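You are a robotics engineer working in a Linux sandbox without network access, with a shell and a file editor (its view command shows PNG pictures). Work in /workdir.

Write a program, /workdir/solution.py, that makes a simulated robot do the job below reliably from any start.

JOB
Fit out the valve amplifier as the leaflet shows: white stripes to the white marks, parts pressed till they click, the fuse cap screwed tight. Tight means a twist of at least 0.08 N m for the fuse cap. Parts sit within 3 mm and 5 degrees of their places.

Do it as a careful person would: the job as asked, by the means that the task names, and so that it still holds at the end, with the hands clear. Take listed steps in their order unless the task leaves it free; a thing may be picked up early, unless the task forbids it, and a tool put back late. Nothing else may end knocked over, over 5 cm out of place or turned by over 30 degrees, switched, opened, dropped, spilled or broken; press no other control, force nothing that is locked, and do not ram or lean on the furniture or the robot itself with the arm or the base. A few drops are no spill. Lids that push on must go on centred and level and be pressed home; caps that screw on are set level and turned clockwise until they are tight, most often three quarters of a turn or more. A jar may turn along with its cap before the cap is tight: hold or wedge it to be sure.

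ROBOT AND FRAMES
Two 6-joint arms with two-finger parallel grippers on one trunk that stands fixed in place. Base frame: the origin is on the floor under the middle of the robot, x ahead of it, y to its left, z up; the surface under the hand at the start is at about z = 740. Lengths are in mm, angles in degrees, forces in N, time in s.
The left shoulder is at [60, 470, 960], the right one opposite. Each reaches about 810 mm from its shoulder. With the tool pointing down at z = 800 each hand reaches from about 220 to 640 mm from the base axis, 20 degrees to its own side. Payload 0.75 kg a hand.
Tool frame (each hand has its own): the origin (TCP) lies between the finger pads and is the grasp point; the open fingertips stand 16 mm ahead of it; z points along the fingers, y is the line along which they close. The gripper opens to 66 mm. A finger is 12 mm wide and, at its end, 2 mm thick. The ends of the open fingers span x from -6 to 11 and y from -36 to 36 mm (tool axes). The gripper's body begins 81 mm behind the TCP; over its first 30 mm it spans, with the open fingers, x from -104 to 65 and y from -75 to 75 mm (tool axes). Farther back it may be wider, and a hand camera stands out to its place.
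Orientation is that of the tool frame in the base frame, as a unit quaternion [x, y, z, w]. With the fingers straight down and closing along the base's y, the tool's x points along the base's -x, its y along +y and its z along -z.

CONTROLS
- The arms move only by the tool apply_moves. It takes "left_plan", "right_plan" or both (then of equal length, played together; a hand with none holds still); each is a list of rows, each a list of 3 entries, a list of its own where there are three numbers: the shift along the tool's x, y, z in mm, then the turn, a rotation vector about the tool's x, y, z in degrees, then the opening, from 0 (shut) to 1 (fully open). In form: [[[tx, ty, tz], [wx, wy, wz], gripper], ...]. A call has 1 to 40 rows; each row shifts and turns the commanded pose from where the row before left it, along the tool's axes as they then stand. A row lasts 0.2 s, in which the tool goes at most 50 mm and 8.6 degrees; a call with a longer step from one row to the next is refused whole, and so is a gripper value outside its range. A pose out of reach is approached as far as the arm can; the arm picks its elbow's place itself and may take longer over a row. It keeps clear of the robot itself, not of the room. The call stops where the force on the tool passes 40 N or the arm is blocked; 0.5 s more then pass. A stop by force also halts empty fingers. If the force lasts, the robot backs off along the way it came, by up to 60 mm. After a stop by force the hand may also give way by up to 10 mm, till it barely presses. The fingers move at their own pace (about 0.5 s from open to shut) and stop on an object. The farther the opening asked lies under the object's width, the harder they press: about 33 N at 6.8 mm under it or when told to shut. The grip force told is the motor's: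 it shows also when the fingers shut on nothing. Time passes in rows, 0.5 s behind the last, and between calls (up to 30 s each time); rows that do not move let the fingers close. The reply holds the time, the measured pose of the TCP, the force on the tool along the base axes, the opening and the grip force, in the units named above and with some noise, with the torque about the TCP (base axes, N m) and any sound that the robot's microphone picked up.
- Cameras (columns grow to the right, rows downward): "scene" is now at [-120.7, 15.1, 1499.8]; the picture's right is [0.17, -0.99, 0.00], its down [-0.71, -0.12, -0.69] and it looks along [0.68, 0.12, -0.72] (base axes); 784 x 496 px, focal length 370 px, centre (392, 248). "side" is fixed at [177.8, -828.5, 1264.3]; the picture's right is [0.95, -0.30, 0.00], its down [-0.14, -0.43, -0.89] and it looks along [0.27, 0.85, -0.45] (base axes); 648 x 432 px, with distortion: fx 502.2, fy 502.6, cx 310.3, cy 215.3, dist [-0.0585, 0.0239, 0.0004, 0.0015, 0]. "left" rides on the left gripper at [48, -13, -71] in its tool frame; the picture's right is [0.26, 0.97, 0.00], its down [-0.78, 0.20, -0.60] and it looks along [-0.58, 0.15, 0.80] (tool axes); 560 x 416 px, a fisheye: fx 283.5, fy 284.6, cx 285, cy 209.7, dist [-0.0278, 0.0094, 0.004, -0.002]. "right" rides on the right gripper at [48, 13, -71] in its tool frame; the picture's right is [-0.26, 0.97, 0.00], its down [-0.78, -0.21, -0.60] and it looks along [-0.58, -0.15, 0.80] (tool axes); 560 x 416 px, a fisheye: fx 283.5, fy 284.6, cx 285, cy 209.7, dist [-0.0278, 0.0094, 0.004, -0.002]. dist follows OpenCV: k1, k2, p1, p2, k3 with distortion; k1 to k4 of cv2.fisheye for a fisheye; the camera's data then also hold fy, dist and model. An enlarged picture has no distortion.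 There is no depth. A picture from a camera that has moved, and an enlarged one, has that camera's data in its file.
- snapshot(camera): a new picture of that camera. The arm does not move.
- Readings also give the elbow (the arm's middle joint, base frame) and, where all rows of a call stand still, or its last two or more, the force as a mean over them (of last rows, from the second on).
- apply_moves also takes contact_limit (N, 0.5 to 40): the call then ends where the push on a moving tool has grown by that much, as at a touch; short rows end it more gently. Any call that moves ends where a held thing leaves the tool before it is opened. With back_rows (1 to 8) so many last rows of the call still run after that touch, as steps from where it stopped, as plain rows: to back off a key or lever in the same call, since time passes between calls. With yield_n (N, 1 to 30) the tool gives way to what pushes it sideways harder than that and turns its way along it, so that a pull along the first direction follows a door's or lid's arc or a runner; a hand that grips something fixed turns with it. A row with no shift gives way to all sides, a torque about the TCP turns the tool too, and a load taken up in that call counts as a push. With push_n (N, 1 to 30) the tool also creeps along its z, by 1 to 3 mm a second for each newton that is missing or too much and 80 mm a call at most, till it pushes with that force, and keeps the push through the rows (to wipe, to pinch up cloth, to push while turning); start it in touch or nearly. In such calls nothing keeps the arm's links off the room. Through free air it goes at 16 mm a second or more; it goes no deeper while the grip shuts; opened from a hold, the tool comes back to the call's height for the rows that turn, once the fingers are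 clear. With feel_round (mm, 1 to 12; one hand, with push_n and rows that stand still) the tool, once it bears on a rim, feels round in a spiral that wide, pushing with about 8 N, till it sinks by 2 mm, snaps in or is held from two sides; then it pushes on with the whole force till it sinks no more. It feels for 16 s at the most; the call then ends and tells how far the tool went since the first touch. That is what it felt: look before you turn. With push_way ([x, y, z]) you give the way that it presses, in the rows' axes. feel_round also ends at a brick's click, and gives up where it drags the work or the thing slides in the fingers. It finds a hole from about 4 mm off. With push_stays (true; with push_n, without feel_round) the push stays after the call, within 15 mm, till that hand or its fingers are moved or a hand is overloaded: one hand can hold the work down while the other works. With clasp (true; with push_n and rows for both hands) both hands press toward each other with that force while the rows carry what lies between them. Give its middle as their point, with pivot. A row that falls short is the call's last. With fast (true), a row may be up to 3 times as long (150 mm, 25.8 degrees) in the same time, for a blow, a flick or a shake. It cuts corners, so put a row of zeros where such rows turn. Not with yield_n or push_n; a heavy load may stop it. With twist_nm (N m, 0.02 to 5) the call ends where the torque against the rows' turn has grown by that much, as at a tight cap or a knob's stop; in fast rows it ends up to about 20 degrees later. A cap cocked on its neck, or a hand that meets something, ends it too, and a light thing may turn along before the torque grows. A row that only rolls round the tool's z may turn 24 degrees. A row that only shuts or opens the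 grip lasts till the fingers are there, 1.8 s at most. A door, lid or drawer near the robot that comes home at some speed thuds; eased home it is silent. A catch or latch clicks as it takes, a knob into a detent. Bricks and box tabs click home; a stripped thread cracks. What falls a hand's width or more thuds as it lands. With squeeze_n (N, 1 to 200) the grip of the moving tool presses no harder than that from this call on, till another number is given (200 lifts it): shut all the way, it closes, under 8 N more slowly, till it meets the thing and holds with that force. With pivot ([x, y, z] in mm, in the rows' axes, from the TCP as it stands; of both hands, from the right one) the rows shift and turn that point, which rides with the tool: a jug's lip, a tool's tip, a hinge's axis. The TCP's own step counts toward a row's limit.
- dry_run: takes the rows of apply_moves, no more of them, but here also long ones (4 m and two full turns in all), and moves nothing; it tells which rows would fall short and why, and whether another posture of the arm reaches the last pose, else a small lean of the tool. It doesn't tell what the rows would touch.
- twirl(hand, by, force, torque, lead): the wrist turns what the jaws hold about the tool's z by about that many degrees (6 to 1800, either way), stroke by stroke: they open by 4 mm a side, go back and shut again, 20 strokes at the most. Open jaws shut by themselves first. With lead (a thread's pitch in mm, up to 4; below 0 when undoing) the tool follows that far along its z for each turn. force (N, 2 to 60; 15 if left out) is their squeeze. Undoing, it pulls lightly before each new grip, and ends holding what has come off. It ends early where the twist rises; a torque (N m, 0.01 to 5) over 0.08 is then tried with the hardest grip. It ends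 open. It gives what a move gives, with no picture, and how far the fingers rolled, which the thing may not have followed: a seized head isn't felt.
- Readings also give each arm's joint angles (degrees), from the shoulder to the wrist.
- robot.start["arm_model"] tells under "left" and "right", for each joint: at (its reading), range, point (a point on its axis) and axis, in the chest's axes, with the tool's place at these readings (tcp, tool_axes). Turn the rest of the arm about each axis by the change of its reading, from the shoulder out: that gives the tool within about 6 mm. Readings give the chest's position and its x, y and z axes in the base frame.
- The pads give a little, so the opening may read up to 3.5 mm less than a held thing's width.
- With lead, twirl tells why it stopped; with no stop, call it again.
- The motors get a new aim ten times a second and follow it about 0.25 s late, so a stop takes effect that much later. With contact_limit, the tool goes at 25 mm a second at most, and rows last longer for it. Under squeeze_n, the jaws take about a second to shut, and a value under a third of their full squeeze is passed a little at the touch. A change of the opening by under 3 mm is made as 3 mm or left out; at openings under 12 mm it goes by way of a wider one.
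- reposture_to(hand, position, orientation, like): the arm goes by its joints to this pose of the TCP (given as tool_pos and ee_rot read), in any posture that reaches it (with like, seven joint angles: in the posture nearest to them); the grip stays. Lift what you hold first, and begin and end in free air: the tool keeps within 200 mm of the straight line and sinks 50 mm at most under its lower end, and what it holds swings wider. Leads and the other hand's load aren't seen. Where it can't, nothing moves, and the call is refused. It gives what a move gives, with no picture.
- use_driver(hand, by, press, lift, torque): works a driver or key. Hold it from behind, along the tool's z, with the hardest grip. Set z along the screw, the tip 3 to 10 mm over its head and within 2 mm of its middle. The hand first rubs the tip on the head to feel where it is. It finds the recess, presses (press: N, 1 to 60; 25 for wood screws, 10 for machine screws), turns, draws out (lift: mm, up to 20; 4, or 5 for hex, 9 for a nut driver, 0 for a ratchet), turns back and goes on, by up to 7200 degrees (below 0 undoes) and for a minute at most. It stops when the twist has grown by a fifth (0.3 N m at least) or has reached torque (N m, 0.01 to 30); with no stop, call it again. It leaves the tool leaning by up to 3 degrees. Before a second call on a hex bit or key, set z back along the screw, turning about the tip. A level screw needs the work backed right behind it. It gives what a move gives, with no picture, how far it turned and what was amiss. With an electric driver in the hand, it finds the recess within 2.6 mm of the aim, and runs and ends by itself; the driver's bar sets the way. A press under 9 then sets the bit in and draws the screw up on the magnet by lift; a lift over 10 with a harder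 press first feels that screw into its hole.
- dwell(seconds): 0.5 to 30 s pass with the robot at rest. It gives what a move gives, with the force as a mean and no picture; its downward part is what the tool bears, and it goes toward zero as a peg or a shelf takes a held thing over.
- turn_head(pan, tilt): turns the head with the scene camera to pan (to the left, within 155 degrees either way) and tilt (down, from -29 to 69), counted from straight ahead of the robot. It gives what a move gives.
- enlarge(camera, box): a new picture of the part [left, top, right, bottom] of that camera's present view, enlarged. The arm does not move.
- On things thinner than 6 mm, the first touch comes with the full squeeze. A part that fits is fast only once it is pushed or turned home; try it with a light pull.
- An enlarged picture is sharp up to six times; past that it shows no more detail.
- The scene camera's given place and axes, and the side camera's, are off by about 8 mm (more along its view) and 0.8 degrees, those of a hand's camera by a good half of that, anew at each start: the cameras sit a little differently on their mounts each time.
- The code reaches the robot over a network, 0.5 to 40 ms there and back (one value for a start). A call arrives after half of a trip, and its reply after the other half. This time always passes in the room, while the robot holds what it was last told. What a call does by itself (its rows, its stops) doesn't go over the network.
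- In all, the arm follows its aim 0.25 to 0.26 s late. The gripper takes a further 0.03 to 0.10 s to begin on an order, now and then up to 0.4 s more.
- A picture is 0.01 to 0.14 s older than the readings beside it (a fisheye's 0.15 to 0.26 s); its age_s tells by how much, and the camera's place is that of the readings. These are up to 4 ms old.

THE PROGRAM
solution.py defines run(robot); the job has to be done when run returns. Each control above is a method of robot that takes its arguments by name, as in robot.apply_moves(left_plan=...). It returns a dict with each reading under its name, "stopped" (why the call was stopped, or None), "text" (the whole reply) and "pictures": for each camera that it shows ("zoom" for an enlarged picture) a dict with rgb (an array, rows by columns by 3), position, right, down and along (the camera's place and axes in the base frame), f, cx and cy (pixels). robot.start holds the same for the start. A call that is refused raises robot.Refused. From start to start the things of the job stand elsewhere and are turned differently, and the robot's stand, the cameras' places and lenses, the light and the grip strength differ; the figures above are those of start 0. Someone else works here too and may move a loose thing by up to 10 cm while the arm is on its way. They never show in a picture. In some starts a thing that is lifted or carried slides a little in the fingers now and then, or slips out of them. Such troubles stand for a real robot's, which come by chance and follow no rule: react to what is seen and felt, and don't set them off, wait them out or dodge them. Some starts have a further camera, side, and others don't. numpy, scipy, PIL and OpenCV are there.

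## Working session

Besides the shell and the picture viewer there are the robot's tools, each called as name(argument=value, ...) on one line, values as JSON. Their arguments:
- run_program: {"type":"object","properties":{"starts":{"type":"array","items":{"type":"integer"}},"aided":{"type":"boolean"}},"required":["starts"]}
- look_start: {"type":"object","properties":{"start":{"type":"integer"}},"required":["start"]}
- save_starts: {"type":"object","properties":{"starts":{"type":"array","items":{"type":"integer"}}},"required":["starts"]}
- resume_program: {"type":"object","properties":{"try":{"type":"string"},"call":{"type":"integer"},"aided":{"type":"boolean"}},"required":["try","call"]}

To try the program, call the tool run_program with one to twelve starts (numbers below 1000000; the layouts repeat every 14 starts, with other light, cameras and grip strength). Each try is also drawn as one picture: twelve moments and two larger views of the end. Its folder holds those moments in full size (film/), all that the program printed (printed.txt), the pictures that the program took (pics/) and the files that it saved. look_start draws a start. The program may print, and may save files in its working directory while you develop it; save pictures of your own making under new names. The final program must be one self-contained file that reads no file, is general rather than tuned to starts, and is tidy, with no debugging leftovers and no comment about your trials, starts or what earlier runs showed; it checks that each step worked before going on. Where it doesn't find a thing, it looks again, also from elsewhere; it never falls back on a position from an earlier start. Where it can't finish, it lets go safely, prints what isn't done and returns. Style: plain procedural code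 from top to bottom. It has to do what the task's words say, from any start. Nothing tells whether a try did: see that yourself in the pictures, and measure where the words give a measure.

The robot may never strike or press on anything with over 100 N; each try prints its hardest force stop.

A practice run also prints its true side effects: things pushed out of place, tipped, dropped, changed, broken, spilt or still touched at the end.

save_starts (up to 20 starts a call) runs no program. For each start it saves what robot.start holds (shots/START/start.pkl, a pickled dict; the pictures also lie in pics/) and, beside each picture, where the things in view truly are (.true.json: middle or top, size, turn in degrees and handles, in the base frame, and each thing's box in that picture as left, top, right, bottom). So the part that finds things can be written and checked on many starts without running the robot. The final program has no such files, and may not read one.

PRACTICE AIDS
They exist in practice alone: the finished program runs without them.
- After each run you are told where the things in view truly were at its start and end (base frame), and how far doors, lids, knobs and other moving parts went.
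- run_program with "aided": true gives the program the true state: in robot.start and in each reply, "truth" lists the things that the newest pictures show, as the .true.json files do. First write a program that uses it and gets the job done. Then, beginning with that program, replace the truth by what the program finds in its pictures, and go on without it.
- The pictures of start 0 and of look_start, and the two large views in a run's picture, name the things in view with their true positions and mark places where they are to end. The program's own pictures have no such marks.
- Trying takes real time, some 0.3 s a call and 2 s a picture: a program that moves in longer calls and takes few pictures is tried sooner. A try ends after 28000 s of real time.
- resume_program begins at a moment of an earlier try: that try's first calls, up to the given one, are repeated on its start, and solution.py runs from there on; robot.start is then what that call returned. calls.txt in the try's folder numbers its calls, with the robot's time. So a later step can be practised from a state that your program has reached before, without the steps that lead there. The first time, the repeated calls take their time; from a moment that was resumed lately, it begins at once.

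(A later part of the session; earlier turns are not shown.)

```bash
cd /workdir; cat src/65_start.py src/70_slide.py src/90_run.py
```

```text
# ---------------------------------------------------------------------------------------------
# Getting the lie of the land
# ---------------------------------------------------------------------------------------------
FOOTPRINT = np.array([(x, y, 0) for x in (-152, 152) for y in (-100, 100)], float)


def begin(robot):
    state.robot, state.heard, state.lenses = robot, "", robot.start["pictures"]
    world.fitted, world.loose, world.refuted, world.trays = [], [], [], []
    for hand in HANDS:
        arms[hand] = Record(offsets=np.zeros(7), mount=MOUNT[hand], trim=np.zeros((2, 6)), opening=OPENING, load=None)
    note(robot.start)
    for hand in HANDS:
        reset_aim(hand)
    follow({hand: paced(hand, [joints(hand), HOME[hand]]) for hand in HANDS})
    note(robot.turn_head(pan=2, tilt=47))
    state.head = told_pose(robot.snapshot(camera="scene")["pictures"]["scene"])


def way_to_go(T, goal):
    return norm(carry(goal, FOOTPRINT) - carry(T, FOOTPRINT), axis=1).max()


def chassis_view(camera, T, points=FOOTPRINT * 1.15):
    view = look(camera, carry(T, points))
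    view.covers += [solid for part in world.fitted for solid in placed(T, solids_of(part))]
    return view


def find_chassis():
    """Find the chassis anywhere on the table with the scene camera."""
    view = look("scene", np.array([(x, y, DECK) for x in (230, 760) for y in (-170, 280)]))
    r, g, b = view.rgb.transpose(2, 0, 1)
    red = ((r > 1.7 * g) & (r > 1.7 * b) & (r > 60) & (g < 1.35 * b + 8)).astype(np.uint8)
    red = cv2.morphologyEx(cv2.morphologyEx(red, cv2.MORPH_OPEN, disc(1)), cv2.MORPH_CLOSE, disc(4))
    (x, y), _, turn = cv2.minAreaRect(on_level(view, largest_patch(red), DECK)[:, :2].astype(np.float32))
    view, found = look("scene", ball(np.array([x + 15, y, DECK]), 210)[[0, 1, 3, 4]]), []
    covers = view.covers
    for T in [shift(x + 15, y, DECK) @ rz(turn + quarter) for quarter in (0, 90, 180, 270)]:
        view.covers = covers + [solid for part in world.fitted for solid in placed(T, solids_of(part))]
        found.append(fit([view], chassis_outline, T, freedom(T, (10, 10, 0), (0, 0, 2)), 4, 2))
    best = max(found, key=lambda f: f.support)
    if best.score < 0.3:
        raise Trouble("the chassis is not in view")
    world.chassis = best.pose
    return view


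def check_chassis():
    """Look where the chassis is now; tell by how much it has moved."""
    before = world.chassis
    found = fit([chassis_view("scene", before)], chassis_outline, before, freedom(before, (6, 6, 0), (0, 0, 2)), 4)
    world.chassis = found.pose
    if found.score < 0.4:
        park(*HANDS)
        find_chassis()
    return way_to_go(before, world.chassis)


def aimed(hand, point, tilt, roll, side):
    """The tool's pose at a point, leaning away from the shoulder."""
    return shift(*point) @ rz(heading(point - SHOULDER[hand])) @ ry(-tilt) @ rx(side) @ DOWN @ rz(roll)


def calibrate():
    """Find the joints' offsets and the cameras' places from pictures of the fingers and the chassis."""
    first = camera_sighting(find_chassis(), chassis_outline, world.chassis, 8, 0.7, 4)
    state.first_chassis, state.sightings, state.calibration = world.chassis, [], np.zeros(29)
    for hand in HANDS:
        for opening in (30, OPENING):
            edges = finger_edges(grip(hand, opening))
            view = look(hand, carry(tool(hand), [(10, -48, 16), (10, 48, 16), (-20, 0, -20), (22, 0, 16)]))
            view.covers = []
            state.sightings.append((hand, None, camera_sighting(view, lambda eye: edges, tool(hand), 4.5, 0.4, 8)))
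            solve_calibration()
        for tilt, roll, side, far in ((25, 0, 0, 170), (25, 130, 0, 190), (50, 20, 25, 190), (15, -130, 0, 190),
                                      (40, -30, -30, 150)):
            T = aimed(hand, world.chassis[:3, 3] - [30, SIDE[hand] * 30, 0], tilt, roll, side) @ shift(-25, 0, -far)
            inward = unit(SHOULDER[hand] - T[:3, 3]) * [1, 1, 0]
            postures = posture(hand, np.array([shift(*inward * d) @ T for d in range(0, 300, 10)]))
            for q in postures[postures[:, 4] > 10][:1]:
                follow({hand: paced(hand, [joints(hand), q])}, 2)
                seen = camera_sighting(chassis_view(hand, world.chassis), chassis_outline, world.chassis, 8, 2.5, 6)
                if seen.score > 0.45:
                    state.sightings.append((hand, arms[hand].motors, seen))
                misfits = solve_calibration()
        follow({hand: paced(hand, [joints(hand), HOME[hand]])})
    seen = camera_sighting(chassis_view("scene", world.chassis), chassis_outline, world.chassis, 8, 0.7, 4)
    if seen.score < 0.4 or way_to_go(inv(first.camera), inv(seen.camera)) > 5 or len(misfits) < 11:
        raise Trouble("the chassis did not stay in view")
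    state.head = world.chassis @ seen.camera


def wanted_kinds():
    kinds = [job.kind for job in JOBS if job not in world.fitted]
    for arm in arms.values():
        if arm.load:
            kinds.remove(arm.load.kind)
    return kinds


def survey():
    """Look the whole table over for the trays, the leaflet and the parts that are still to be fitted."""
    park(*HANDS)
    tiles = [look("scene", np.array([(x, y, LYING) for x in xs for y in ys]))
             for xs in ((240, 540), (510, 830)) for ys in ((200, 570), (-130, 240), (-470, -90))]
    tiles[0].covers += chassis_solids()
    plan = plan_view(tiles, (220, -520), (860, 620))
    find_trays(plan)
    pale = cv2.erode(cv2.morphologyEx(colours(plan)["pale"], cv2.MORPH_CLOSE, disc(2)), disc(4))
    paper = on_level(plan, largest_patch(pale > 0.5)[::5], TABLE)
    world.backdrop = []
    if paper[:, 0].min() > 680:
        world.backdrop = [hull(np.vstack([paper, paper + [150, 0, 0], paper + [150, 0, 300], paper + [60, 0, 300]]) - 6 * X)]
        cover_up(plan, [hull(np.vstack([paper, paper + Z]) + 15 * X)])
    world.loose = find_parts(plan, wanted_kinds())
    map_room()


def search(kind):
    """Look for a part that the scene camera does not show with the hands' cameras, patch by patch."""
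    side = 1 if kind.pins or kind is SCREEN else -1
    patches = [(x, side * y) for y in (230, 430, 0, -230, -430) for x in (620, 380)]
    for x, y in patches:
        hand = "left" if y > 0 else "right"
        spots = np.array([aimed(hand, np.array([x, y, LYING]), tilt, roll, 0) @ shift(-25, 0, -250)
                          for tilt in range(0, 60, 10) for roll in (0, 180)])
        spots = np.array([along(C[:3, 3], [x, y, LYING] - C[:3, 3], C[:3, 0]) for C in spots @ arms[hand].mount])
        postures = posture(hand, spots @ inv(arms[hand].mount))
        cost = strain(postures) + (spots[:, 2, 2] + 1) * 10
        if not np.isfinite(cost.min()):
            continue
        park(OTHER[hand])
        travel(hand, postures[cost.argmin()], 2)
        view = look(hand, ball(np.array([x, y, LYING]), 170)[[0, 1, 3, 4]])
        view.covers += chassis_solids() + [solids_of(part)[0] for part in world.loose]
        world.loose += find_parts(plan_view([view], (x - 180, y - 170), (x + 180, y + 170)), [kind])
        if any(part.kind is kind for part in world.loose):
            return map_room()
    world.refuted = []
    raise Trouble(f"the {kind.name} is not to be seen")


# ---------------------------------------------------------------------------------------------
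# Drawing the chassis up to where the hands can work on it from above
# ---------------------------------------------------------------------------------------------
HANDLES = ([((x, y), max(height - 4.5, 11.5), 2 * radius, range(0, 360, 15)) for x, y, radius, height, _ in SOCKETS]
           + [(TRANSFORMER, 26, 50, (90, 270)), (FUSE_HOLDER, 14, 18, range(0, 360, 15))])   # place, height, width, turns


def chassis_goal():
    """Square to the table's front edge, between the trays, with the fuse holder right under a hand."""
    yaw = heading(world.chassis[:3, 0])
    yaw += np.clip(90 * round(yaw / 90) - yaw, -15, 15)
    corners = carry(rz(yaw), FOOTPRINT)
    left, right = (carry(T, TRAY_SOLIDS[0].points)[:, 1] for T in world.trays)
    low, high = right.max() + 16 - corners[:, 1].min(), left.min() - 16 - corners[:, 1].max()
    places = [shift(242 - corners[:, 0].min(), y, DECK) @ rz(yaw)
              for y in np.linspace(min(low, (low + high) / 2), max(high, (low + high) / 2), 30)]
    reach = lambda T: min(norm(carry(T, (*FUSE_HOLDER, 0))[:2] - SHOULDER[hand][:2]) for hand in HANDS)
    return min(places, key=lambda T: abs(T[1, 3] - 25) + 5 * max(reach(T) - 583, 0))


def handle_options(hand, goal):
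    """For each of the chassis' stout features, a hand's best grasps for sliding it to the goal."""
    pull, options = unit(goal[:3, 3] - world.chassis[:3, 3]), []
    for place, height, width, turns in HANDLES:
        rows, holds = grasps([height], range(-56, 57, 8), turns)
        holds = shift(*place) @ holds
        poses = world.chassis @ holds
        cost = (pose_costs(hand, poses, width + 12, [backed(40), lambda T: between(world.chassis, goal, 0.5) @ holds])
                + strain(posture(hand, goal @ holds)) + (rows[:, 1] / 45) ** 2 + 2 * (1 - (poses[:, :3, 1] @ pull) ** 2))
        options += [Record(hold=holds[i], cost=cost[i], width=width, point=carry(poses[i], PAD))
                    for i in np.argsort(cost)[:12:2] if cost[i] < 20]
    return options


def choose_handles(goal):
    """Two grasps, well apart, that share the pull about evenly."""
    pull, pairs = unit(goal[:3, 3] - world.chassis[:3, 3]), []
    for a, b in itertools.product(*(handle_options(hand, goal) for hand in HANDS)):
        span = b.point - a.point
        if norm(span) > 110:
            couple = np.cross((a.point + b.point) / 2 - world.chassis[:3, 3], pull)[2] / norm(span)
            pairs.append((a.cost + b.cost + 8 * abs(couple) + 400 / norm(span), a, b))
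    for _, *pair in sorted(pairs, key=lambda entry: entry[0])[:150]:
        left, right = (posture(hand, world.chassis @ handle.hold) for hand, handle in zip(HANDS, pair))
        if gap(arm_points("left", left, OPENING), arm_solids("right", right, OPENING)) > 30:
            return dict(zip(HANDS, pair))
    return None


def drag(goal):
    """With both hands on the chassis, pull it along by as much force as it turns out to take."""
    start = world.chassis
    holds = {hand: shift(z=-3) @ inv(start) @ tool(hand) for hand in HANDS}
    widths = {hand: arms[hand].width for hand in HANDS}
    first = here = np.array([carry(tool(hand), PAD) for hand in HANDS])
    pulls = np.array([4 * unit(goal[:3, 3] - start[:3, 3])] * 2)
    for _ in range(35):
        left = way_to_go(world.chassis, goal)
        if left < 8 or any(abs(arms[hand].width - widths[hand]) > 4 for hand in HANDS):
            break
        want, plans = between(world.chassis, goal, min(1, 22 / left)), {}
        for hand, pull in zip(HANDS, pulls):
            path = line(hand, world.chassis @ holds[hand], want @ holds[hand], 8)
            plans[hand] = rows_along(hand, path, [jacobian(hand, q, PAD)[:, :3] @ pull for q in path])
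        play(plans, 0)
        wanted = carry(want @ inv(world.chassis), here)
        here = np.array([carry(tool(hand), PAD) for hand in HANDS])
        pulls += 0.11 * (wanted - here) * [1, 1, 0]
        pulls *= np.minimum(1, 20 / norm(pulls, axis=1))[:, None]
        turn = rz(heading(here[1] - here[0]) - heading(first[1] - first[0]))
        world.chassis = shift(*here.mean(0)[:2]) @ turn @ shift(*-first.mean(0)[:2]) @ start
    play({hand: rows_along(hand, line(hand, tool(hand), world.chassis @ holds[hand], 8)) for hand in HANDS})


def slide_chassis(goal):
    for _ in range(5):
        if way_to_go(world.chassis, goal) < 22:
            return
        map_room()
        stops = (between(world.chassis, goal, share) for share in (1, 0.6, 0.3))
        stop, handles = next(((T, h) for T in stops for h in [choose_handles(T)] if h), (None, None))
        if not handles:
            raise Trouble("there is no hold on the chassis")
        for hand, handle in handles.items():
            arms[hand].opening = handle.width + 12
            travel(hand, posture(hand, world.chassis @ handle.hold @ shift(z=-40)))
            straight(hand, world.chassis @ handle.hold, 8)
            settle_at(hand, world.chassis @ handle.hold, PAD, 1.5)
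        for hand in HANDS:
            grip(hand, 0)
        if all(arms[hand].width > handle.width - 6 for hand, handle in handles.items()):
            drag(stop)
        for hand, handle in handles.items():
            grip(hand, handle.width + 14)
        map_room()
        for hand in HANDS:
            withdraw(hand)
        park(*HANDS)
        check_chassis()


# ---------------------------------------------------------------------------------------------
# The job, in the leaflet's order: the part, its place, the height of its foot when it is home
# and the heights above that at which it has to pass a rim.
# ---------------------------------------------------------------------------------------------
STEPS = ([(COVER, TRANSFORMER, 0, (51, 40)), (FUSE, FUSE_HOLDER, 0, (20,)), (CAP, FUSE_HOLDER, 12, (20,))]
         + [(CAPACITOR, place, 0, (12,)) for place in CLAMPS]
         + [(SMALL, socket[:2], 12.7, (10,)) for socket in SOCKETS[:2]] + [(BROWN, SOCKETS[4][:2], 17, (14,))]
         + [(SCREEN, socket[:2], 0, (69, 13)) for socket in SOCKETS[:2]]
         + [(LARGE, socket[:2], 17, (14,)) for socket in SOCKETS[2:4]]
         + [(kind, SHAFTS[i], 3, (13,)) for kind, i in ((BLACK_KNOB, 1), (GREY_KNOB, 0), (GREY_KNOB, 2))])
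JOBS = [Record(kind=kind, pose=shift(*place, z), rims=rims, stop=6 * (kind is CAP), clicks=kind not in (COVER, FUSE, CAP))
        for kind, place, z, rims in STEPS]


def get_bearings():
    for attempt in range(3):
        try:
            calibrate()
            return survey()
        except Exception as trouble:
            print(f"Trouble: {trouble}.")
            follow({hand: paced(hand, [joints(hand), HOME[hand]]) for hand in HANDS})
    raise Trouble("the chassis and its trays are not to be seen")


def clear_the_way(goal):
    """Move the parts that the chassis would push along."""
    stand, way = (hull(np.vstack([carry(T, FOOTPRINT + z * Z) for T in poses for z in (50, -50)]))
                  for poses in ([world.chassis], [world.chassis, goal]))
    for part in list(world.loose):
        points = carry(part.pose, part.kind.points)
        if gap(points, [way]) < min(8, gap(points, [stand]) - 4) and best_pick([part], picks_to_move):
            set_down(pick_up([part], picks_to_move).hand, keep_off=[way])


def draw_up(tolerance):
    """Bring the chassis to where the hands can work on it, if it is farther off than that."""
    goal = chassis_goal()
    if way_to_go(world.chassis, goal) > tolerance:
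        clear_hands()
        clear_the_way(goal)
        slide_chassis(goal)
        survey()


def clear_hands(keep=False):
    """Take the hands off whatever they are at and park them; they may keep a part that is ready to be fitted."""
    for hand, arm in arms.items():
        if not arm.load or arm.width < max(arm.load.width - 6, 1):
            arm.load = None
            grip(hand, arm.width + 12)
    for hand, arm in sorted(arms.items(), key=lambda item: item[1].load is not None):
        for _ in range(3):
            if clearance(arm_points(hand, joints(hand), arm.width, arm.load)[None])[0] < 12:
                withdraw(hand, 35)
        if arm.load and not (keep and 0 < arm.load.tries < TRIES):
            set_down(hand)
        park(hand)


def persist(step, *arguments):
    """Do a step; after a trouble, clear the hands, look everything over and try again."""
    for attempt in range(8):
        try:
            if attempt:
                clear_hands(keep=True)
                moved = check_chassis()
                survey()
                if moved > 30 and step is not draw_up:
                    draw_up(60)
            return step(*arguments)
        except Exception as trouble:
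            print(f"Trouble: {trouble}.")
    raise Trouble("a step failed again and again")


def run(robot):
    undone = [f"the {job.kind.name} is not fitted" for job in JOBS]
    undone.insert(3, "the fuse cap is not screwed tight")
    try:
        begin(robot)
        get_bearings()
        persist(draw_up, 30)
        for job in JOBS:
            for step in [fit_part] + [tighten] * (job.kind is CAP):
                persist(step, job)
                undone.pop(0)
    except Exception as trouble:
        print(f"Giving up: {trouble}.")
    for _ in range(3):
        try:
            clear_hands()
            break
        except Exception as trouble:
            print(f"Trouble: {trouble}.")
    print("Not done: " + "; ".join(undone) + "." if undone else "The amplifier is fitted out.")
```

```bash
cd /workdir; cat src/75_pick.py
```

```text
# ---------------------------------------------------------------------------------------------
# Picking parts up, looking them over, passing them on and setting them down
# ---------------------------------------------------------------------------------------------
TURNS = np.arange(0, 360, 0.5)
CLEAR = 0.18


def part_view(camera, kind, T, border):
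    return look(camera, ball(middle_of(kind, T), np.hypot(kind.radius, kind.height / 2) + border))


def flipped(kind, T):
    return T @ shift(z=kind.height) @ ry(180)


def stripe_signs(view, kind, T):
    """For each turn of a part at T about its axis, how clearly the view shows its stripe there, or NaN where it
    doesn't show that side. The stripe is an even, pale bar; a gleam on a valve's base fades towards its edges."""
    out, side = (np.column_stack([sin(TURNS + a), -cos(TURNS + a), 0 * TURNS]) for a in (0, 90))
    if kind.pins:
        (radius, _), (_, neck), *_ = kind.profile
        middles = np.array([(radius + 0.3) * out + z * Z for z in np.linspace(0.2, 0.8, 9) * neck])
        width, facing = 3.1, (unit((carry(inv(T), view.camera[:3, 3]) - middles[4]) * [1, 1, 0]) * out).sum(1) > 0.5
    else:
        middles = np.array([r * out + (kind.height + 0.2) * Z for r in np.linspace(0.35, 0.8, 9) * kind.radius])
        width, facing = 2.2, True
    points = carry(T, middles + np.linspace(-width, width, 7)[:, None, None, None] * side)
    light = np.log(sample(view.rgb, project(view, points)).min(-1) + 15)
    fading = np.ptp(light[2:5], axis=0) + np.maximum(light[[1, 5]] - light[[0, 6]], 0).mean(0)
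    steps = light[2:5].min(0) - light[[1, 5]].mean(0) - fading * bool(kind.pins)
    covered = hidden(points[::3].reshape(-1, 3), view.camera[:3, 3], view.covers, 0.5).reshape(3, 9, -1).any(0)
    clarity = np.sort(np.where(covered | ~inside(view, project(view, points[3])), -9, steps), 0)[-3 if kind.pins else 4]
    return np.where(facing & (clarity > -9), np.maximum(clarity, 0), np.nan)


def stripe_turn(signs):
    """The turn at which some views show the stripe, and in how many of them; if in none, where they saw least."""
    seen, signs = np.isfinite(signs), np.nan_to_num(signs)
    near = maximum_filter1d(signs, 21, mode="wrap")
    if near.max() < CLEAR:
        return TURNS[gaussian_filter1d(seen.any(0) + 0.01 * seen.sum(0), 20, mode="wrap").argmin()], 0
    best = np.argmax((near * (near >= CLEAR)).sum(0) + 0.01 * signs.sum(0))
    weights = np.maximum(signs - 0.5 * near, 0).sum(0)[(np.arange(-20, 21) + best) % len(TURNS)]
    return TURNS[best] + np.linspace(-10, 10, 41) @ weights / weights.sum(), (near[:, best] >= CLEAR).sum()


def fuse_in_stand(view, T):
    """The fuse as it fits the view in its stand near T, which shows better than the fuse does."""
    _, _, outer, inner, height = FUSE_STAND[0]
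    edges = stand_edges(0, 0, outer, inner, height, 1.5)
    T = fit([view], lambda eye: edges, T, freedom(T, (6, 6, 1.5), (0, 0, 0)), 5).pose
    view.covers += placed(T, [drum(inner, 0, height - 2)])
    return matched(view, FUSE, "standing", T, 0, 0.4, 0.3)


def look_closely(hand, part):
    """Measure a loose part's pose with the hand's camera, also if it is not quite where it was."""
    kind, middle = part.kind, middle_of(part.kind, part.pose)[:2]
    view = part_view(hand, kind, part.pose, 30)
    view.covers += chassis_solids() + [solids_of(other)[0] for other in world.loose if other is not part]
    if kind is FUSE and norm(middle - world.stands[1][0, :2]) < 5:
        found = [fuse_in_stand(view, shift(*middle, MAT))]
    else:
        guesses = [part.pose] + [flipped(kind, part.pose)] * (part.stance == "lying")
        found = [matched(view, kind, part.stance, T, 5, 6, 3) for T in guesses]
        others = candidates(plan_view([view], middle - 120, middle + 120), kind, 4)
        found += [matched(view, kind, other.stance, other.pose, 3, 3, 3) for other in others[:2] if other.score > 0.2]
    best = max(found, key=lambda guess: guess.edges * guess.score)
    turn, striped = stripe_turn([stripe_signs(view, kind, best.pose)]) if kind in KNOBS else (0, True)
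    if best.edges < 0.25 or best.score < 0.1 or not striped:
        world.loose.remove(part)
        world.refuted.append(part)
        raise Trouble(f"the {kind.name} is not where it was")
    part.stance, part.pose = best.stance, best.pose @ rz(turn)


def load_seen(hand, views):
    """The load's pose in the hand as some views show it, or None."""
    load, T = arms[hand].load, tool(hand)
    found = fit(views, load.kind.outline, T @ load.pose, freedom(T @ shift(*PAD), (3, 0.5, 3), (0.8, 5, 0.8)), 4)
    return inv(T) @ found.pose if found.score > 0.25 else None


def measure_load(hand, views):
    pose = load_seen(hand, views)
    if pose is None:
        raise Trouble(f"the {arms[hand].load.kind.name} is not to be seen in the hand")
    arms[hand].load.pose = pose


def close_on(hand, kind, T, width):
    """Shut the fingers on the part at T, which brings it into line with them; it is then the hand's load."""
    if not width - 6 < grip(hand, 0) < width + 2.5:
        return False
    pose = inv(tool(hand)) @ T
    middle = pose[:3, 3] + pose[:3, 2] * ((PAD - pose[:3, 3]) @ pose[:3, 2])
    if kind is COVER:
        square = np.cross(pose[:3, 0], Y * np.sign(pose[1, 0]))
    else:
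        square = np.cross(pose[:3, 2], pose[:3, 2] * [1, 0, 1])
    pose = shift(*middle * [1, 0, 1]) @ turned(np.degrees(square)) @ shift(*-middle) @ pose
    arms[hand].load = Record(kind=kind, pose=pose, width=arms[hand].width, tries=0)
    return True


def approach(hand, T):
    """A posture from which the hand's camera sees the place of a grasp at T."""
    for back, up in ((65, 0), (45, 25), (25, 40), (40, 0), (25, 0)):
        q = posture(hand, shift(z=up) @ T @ shift(z=-back), 2)
        if np.abs(q - posture(hand, T, 0)).max() < 60:
            return q
    raise Trouble("a place is out of reach")


def pick_up(parts, choose):
    """Pick up the part that is easiest to get; choose(hand, part) tells the ways of doing so."""
    option = best_pick(parts, choose)
    if not option:
        raise Trouble(f"there is no grasp on the {parts[0].kind.name}")
    hand, part = option.hand, option.part
    park(OTHER[hand])
    for _ in range(3):
        arms[hand].opening = OPENING
        travel(hand, approach(hand, part.pose @ option.hold), 2)
        look_closely(hand, part)
        option = best_pick([part], lambda taker, _: choose(hand, part) if taker == hand else [])
        if not option:
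            raise Trouble(f"there is no grasp on the {part.kind.name}")
        goal = part.pose @ option.hold
        if np.abs(posture(hand, goal) - joints(hand)).max() < 45 and norm(turn_of(inv(tool(hand)) @ goal)) < 25:
            break
    else:
        travel(hand, approach(hand, goal))
    arms[hand].opening = option.opening
    straight(hand, goal @ shift(z=-24))
    straight(hand, goal, 5)
    settle_at(hand, goal, PAD, 1, 3)
    world.loose.remove(part)
    map_room()
    if not close_on(hand, part.kind, part.pose, option.width):
        grip(hand, option.opening)
        straight(hand, goal @ shift(z=-24))
        raise Trouble(f"the grasp on the {part.kind.name} missed")
    straight(hand, shift(z=30) @ goal, 6)
    check_hold(hand)
    return option


def check_hold(hand):
    if arms[hand].width < arms[hand].load.width - 6 or arms[hand].width < 1:
        name, arms[hand].load = arms[hand].load.kind.name, None
        raise Trouble(f"the {name} slipped out of the hand")


def show(hand, point, facing):
    """Hold a point of the load up with a direction of it (both in the tool's frame) towards the scene camera;
    tell the view and the load's pose in it, if the arm can do that."""
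    eye, arm = state.head[:3, 3], arms[hand]
    places = [(x, -SIDE[hand] * y, z) for x in (260, 360) for y in (90, 220) for z in (1000, 1100)]
    poses = np.array([along(place, eye - place, Z) @ rz(spin) for place in np.array(places) for spin in range(0, 360, 15)])
    poses = poses @ inv(along(point, facing, np.roll(facing, 1) + 0.1))
    q = posture(hand, poses)
    cost = strain(q) + np.nan_to_num(np.abs(q - joints(hand)).max(1)) / 40 + norm(poses[:, :3, 3] - eye, axis=1) / 150
    other = arm_solids(OTHER[hand], joints(OTHER[hand]), OPENING)
    for i in np.argsort(cost)[:min(40, np.isfinite(cost).sum())]:
        points = arm_points(hand, q[i], arm.width, arm.load)
        if (clearance(points[None])[0] >= 20 and gap(points, other) > 40 and points[:-len(FOREARM_POINTS), 0].min() > 80
                and not hidden(ball(carry(poses[i], point), 20), eye, forearm_solids(hand, q[i]) + other).any()):
            travel(hand, q[i], 2)
            T = tool(hand) @ arm.load.pose
            view = part_view("scene", arm.load.kind, T, 12)
            found = fit([view], arm.load.kind.outline, T, freedom(frame(carry(T, Z * 20)), (3, 3, 3), (1.5, 1.5, 1.5)), 4)
            return Record(view=view, pose=found.pose)
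    return None


def find_stripe(hand, sides, needed, signs=()):
    """Show the scene camera some sides of the held valve till so many views show its stripe; tell whether any does."""
    load, sides, signs = arms[hand].load, list(sides), [np.full(len(TURNS), np.nan), *signs]
    while True:
        turn, views = stripe_turn(signs)
        side = min(sides, key=lambda side: abs(wrap(side - turn)), default=turn + 180)
        if views >= needed or abs(wrap(side - turn)) > 70:
            load.pose = load.pose @ rz(turn)
            return views > 0
        sides.remove(side)
        shown = show(hand, carry(load.pose, 10 * Z), load.pose[:3, :3] @ (sin(side), -cos(side), -0.2))
        signs += [stripe_signs(shown.view, load.kind, shown.pose)] if shown else []


def end_is_closed(view, T):
    """Whether the upper end of the screen at T is evenly lit, as the inside of a tube is not."""
    points = carry(T, np.vstack([ring_points(r, SCREEN.height, 24) for r in (3, 6, 9, 12, 14)]))
    light = np.log(sample(view.rgb, project(view, points)).mean(-1) + 10)
    return np.ptp(np.percentile(light, (5, 95))) < 0.3


def look_over(hand):
    """Find out just how a long part lies in the hand that picked it up."""
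    load = arms[hand].load
    view = part_view(hand, load.kind, tool(hand) @ load.pose, 12)
    measure_load(hand, [view])
    axis = load.pose[:3, 2]
    ahead = unit(Z - axis * axis[2])
    if load.kind.pins:
        find_stripe(hand, heading(ahead @ load.pose[:3, :3]) + np.arange(0, 181, 45), 1,
                    [stripe_signs(view, load.kind, tool(hand) @ load.pose)])
    if load.kind is SCREEN:
        shown = show(hand, carry(load.pose, Z * SCREEN.height), unit(axis + 0.7 * ahead))
        if not shown:
            raise Trouble("the screen can't be shown to the camera")
        if not end_is_closed(shown.view, shown.pose):
            load.pose = flipped(SCREEN, load.pose)


def hand_over(giver, plan):
    """Pass the load to the other hand."""
    taker, load = OTHER[giver], arms[giver].load
    travel(giver, posture(giver, plan.pose))
    T = tool(giver) @ load.pose
    arms[taker].opening = plan.opening
    travel(taker, posture(taker, T @ shift(z=55) @ plan.hold, 0), 2)
    check_hold(giver)
    T = tool(giver) @ load.pose
    found = fit([part_view(taker, load.kind, T, 15)], load.kind.outline, T,
                freedom(T @ shift(z=load.kind.height / 2), (3, 3, 2), (1.5, 1.5, 0)), 4)
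    T = found.pose if found.score > 0.25 else T
    straight(taker, T @ plan.hold, 6)
    settle_at(taker, T @ plan.hold, PAD, 1, 3)
    if not close_on(taker, load.kind, T, plan.width):
        grip(taker, plan.opening)
        straight(taker, T @ shift(z=55) @ plan.hold)
        raise Trouble(f"the {load.kind.name} was not taken over")
    arms[giver].load = None
    grip(giver, load.width + 14)
    straight(giver, tool(giver) @ shift(z=-60), 12, 0)
    park(giver)
    return taker


def set_down(hand, job=None, keep_off=()):
    """Set the load down clear of some solids, and if for a job, where it is easy to take for that."""
    load = arms[hand].load
    rest = best_rest(hand, job, keep_off)
    goal = rest @ inv(load.pose)
    travel(hand, posture(hand, shift(z=25) @ goal, 0))
    straight(hand, shift(z=3) @ goal, 6)
    straight(hand, shift(z=-1.5) @ goal, 2)
    arms[hand].load = None
    world.loose.append(Record(kind=load.kind, stance="lying" if load.kind in LONG else "standing", pose=rest, score=1))
    grip(hand, load.width + 13)
    withdraw(hand)
    map_room()
    if load.kind in LONG and rest[2, 2] > 0.1:
        survey()


def roll_aside(part, way):
    """Push a lying part sideways with shut fingertips."""
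    hand = min(HANDS, key=lambda hand: best_push(hand, part, way)[1])
    park(OTHER[hand])
    arms[hand].opening = OPENING
    travel(hand, approach(hand, best_push(hand, part, way)[0]), 2)
    look_closely(hand, part)
    start, cost = best_push(hand, part, way)
    if cost < 30:
        grip(hand, 0, 8)
        travel(hand, posture(hand, shift(z=25) @ start, 0))
        straight(hand, start, 5)
        settle_at(hand, start, TIP, 1, 3)
        straight(hand, shift(*way + 3 * unit(way)) @ start, 1.5)
        withdraw(hand)
        survey()


def make_room(parts, choose):
    """If it is hard to pick up any of the parts, move a neighbour away, or roll one of them clear."""
    option = best_pick(parts, choose)
    cost = option.cost if option else 45
    distance = lambda other: min(norm(other.pose[:3, 3] - part.pose[:3, 3]) for part in parts)
    for other in sorted(world.loose, key=distance) if cost > 12 else ():
        if other.kind not in (FUSE, parts[0].kind) and distance(other) < 220:
            freed = best_pick(parts, choose, other)
            if freed and freed.cost < cost - 5 and best_pick([other], picks_to_move):
                hand = pick_up([other], picks_to_move).hand
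                return set_down(hand, keep_off=[drum(170, TABLE, DECK, freed.part.pose[:2, 3])])
    for part, distance in itertools.product(parts, (12, -12, 24, -24)) if cost > 20 else ():
        way = distance * unit(np.cross(Z, part.pose[:3, 2]))
        rolled = Record(**{**vars(part), "pose": shift(*way) @ part.pose})
        freed = part.stance == "lying" and best_pick([rolled], choose, part)
        if freed and freed.cost < cost - 6 and min(best_push(hand, part, way)[1] for hand in HANDS) < 20:
            return roll_aside(part, way)
```

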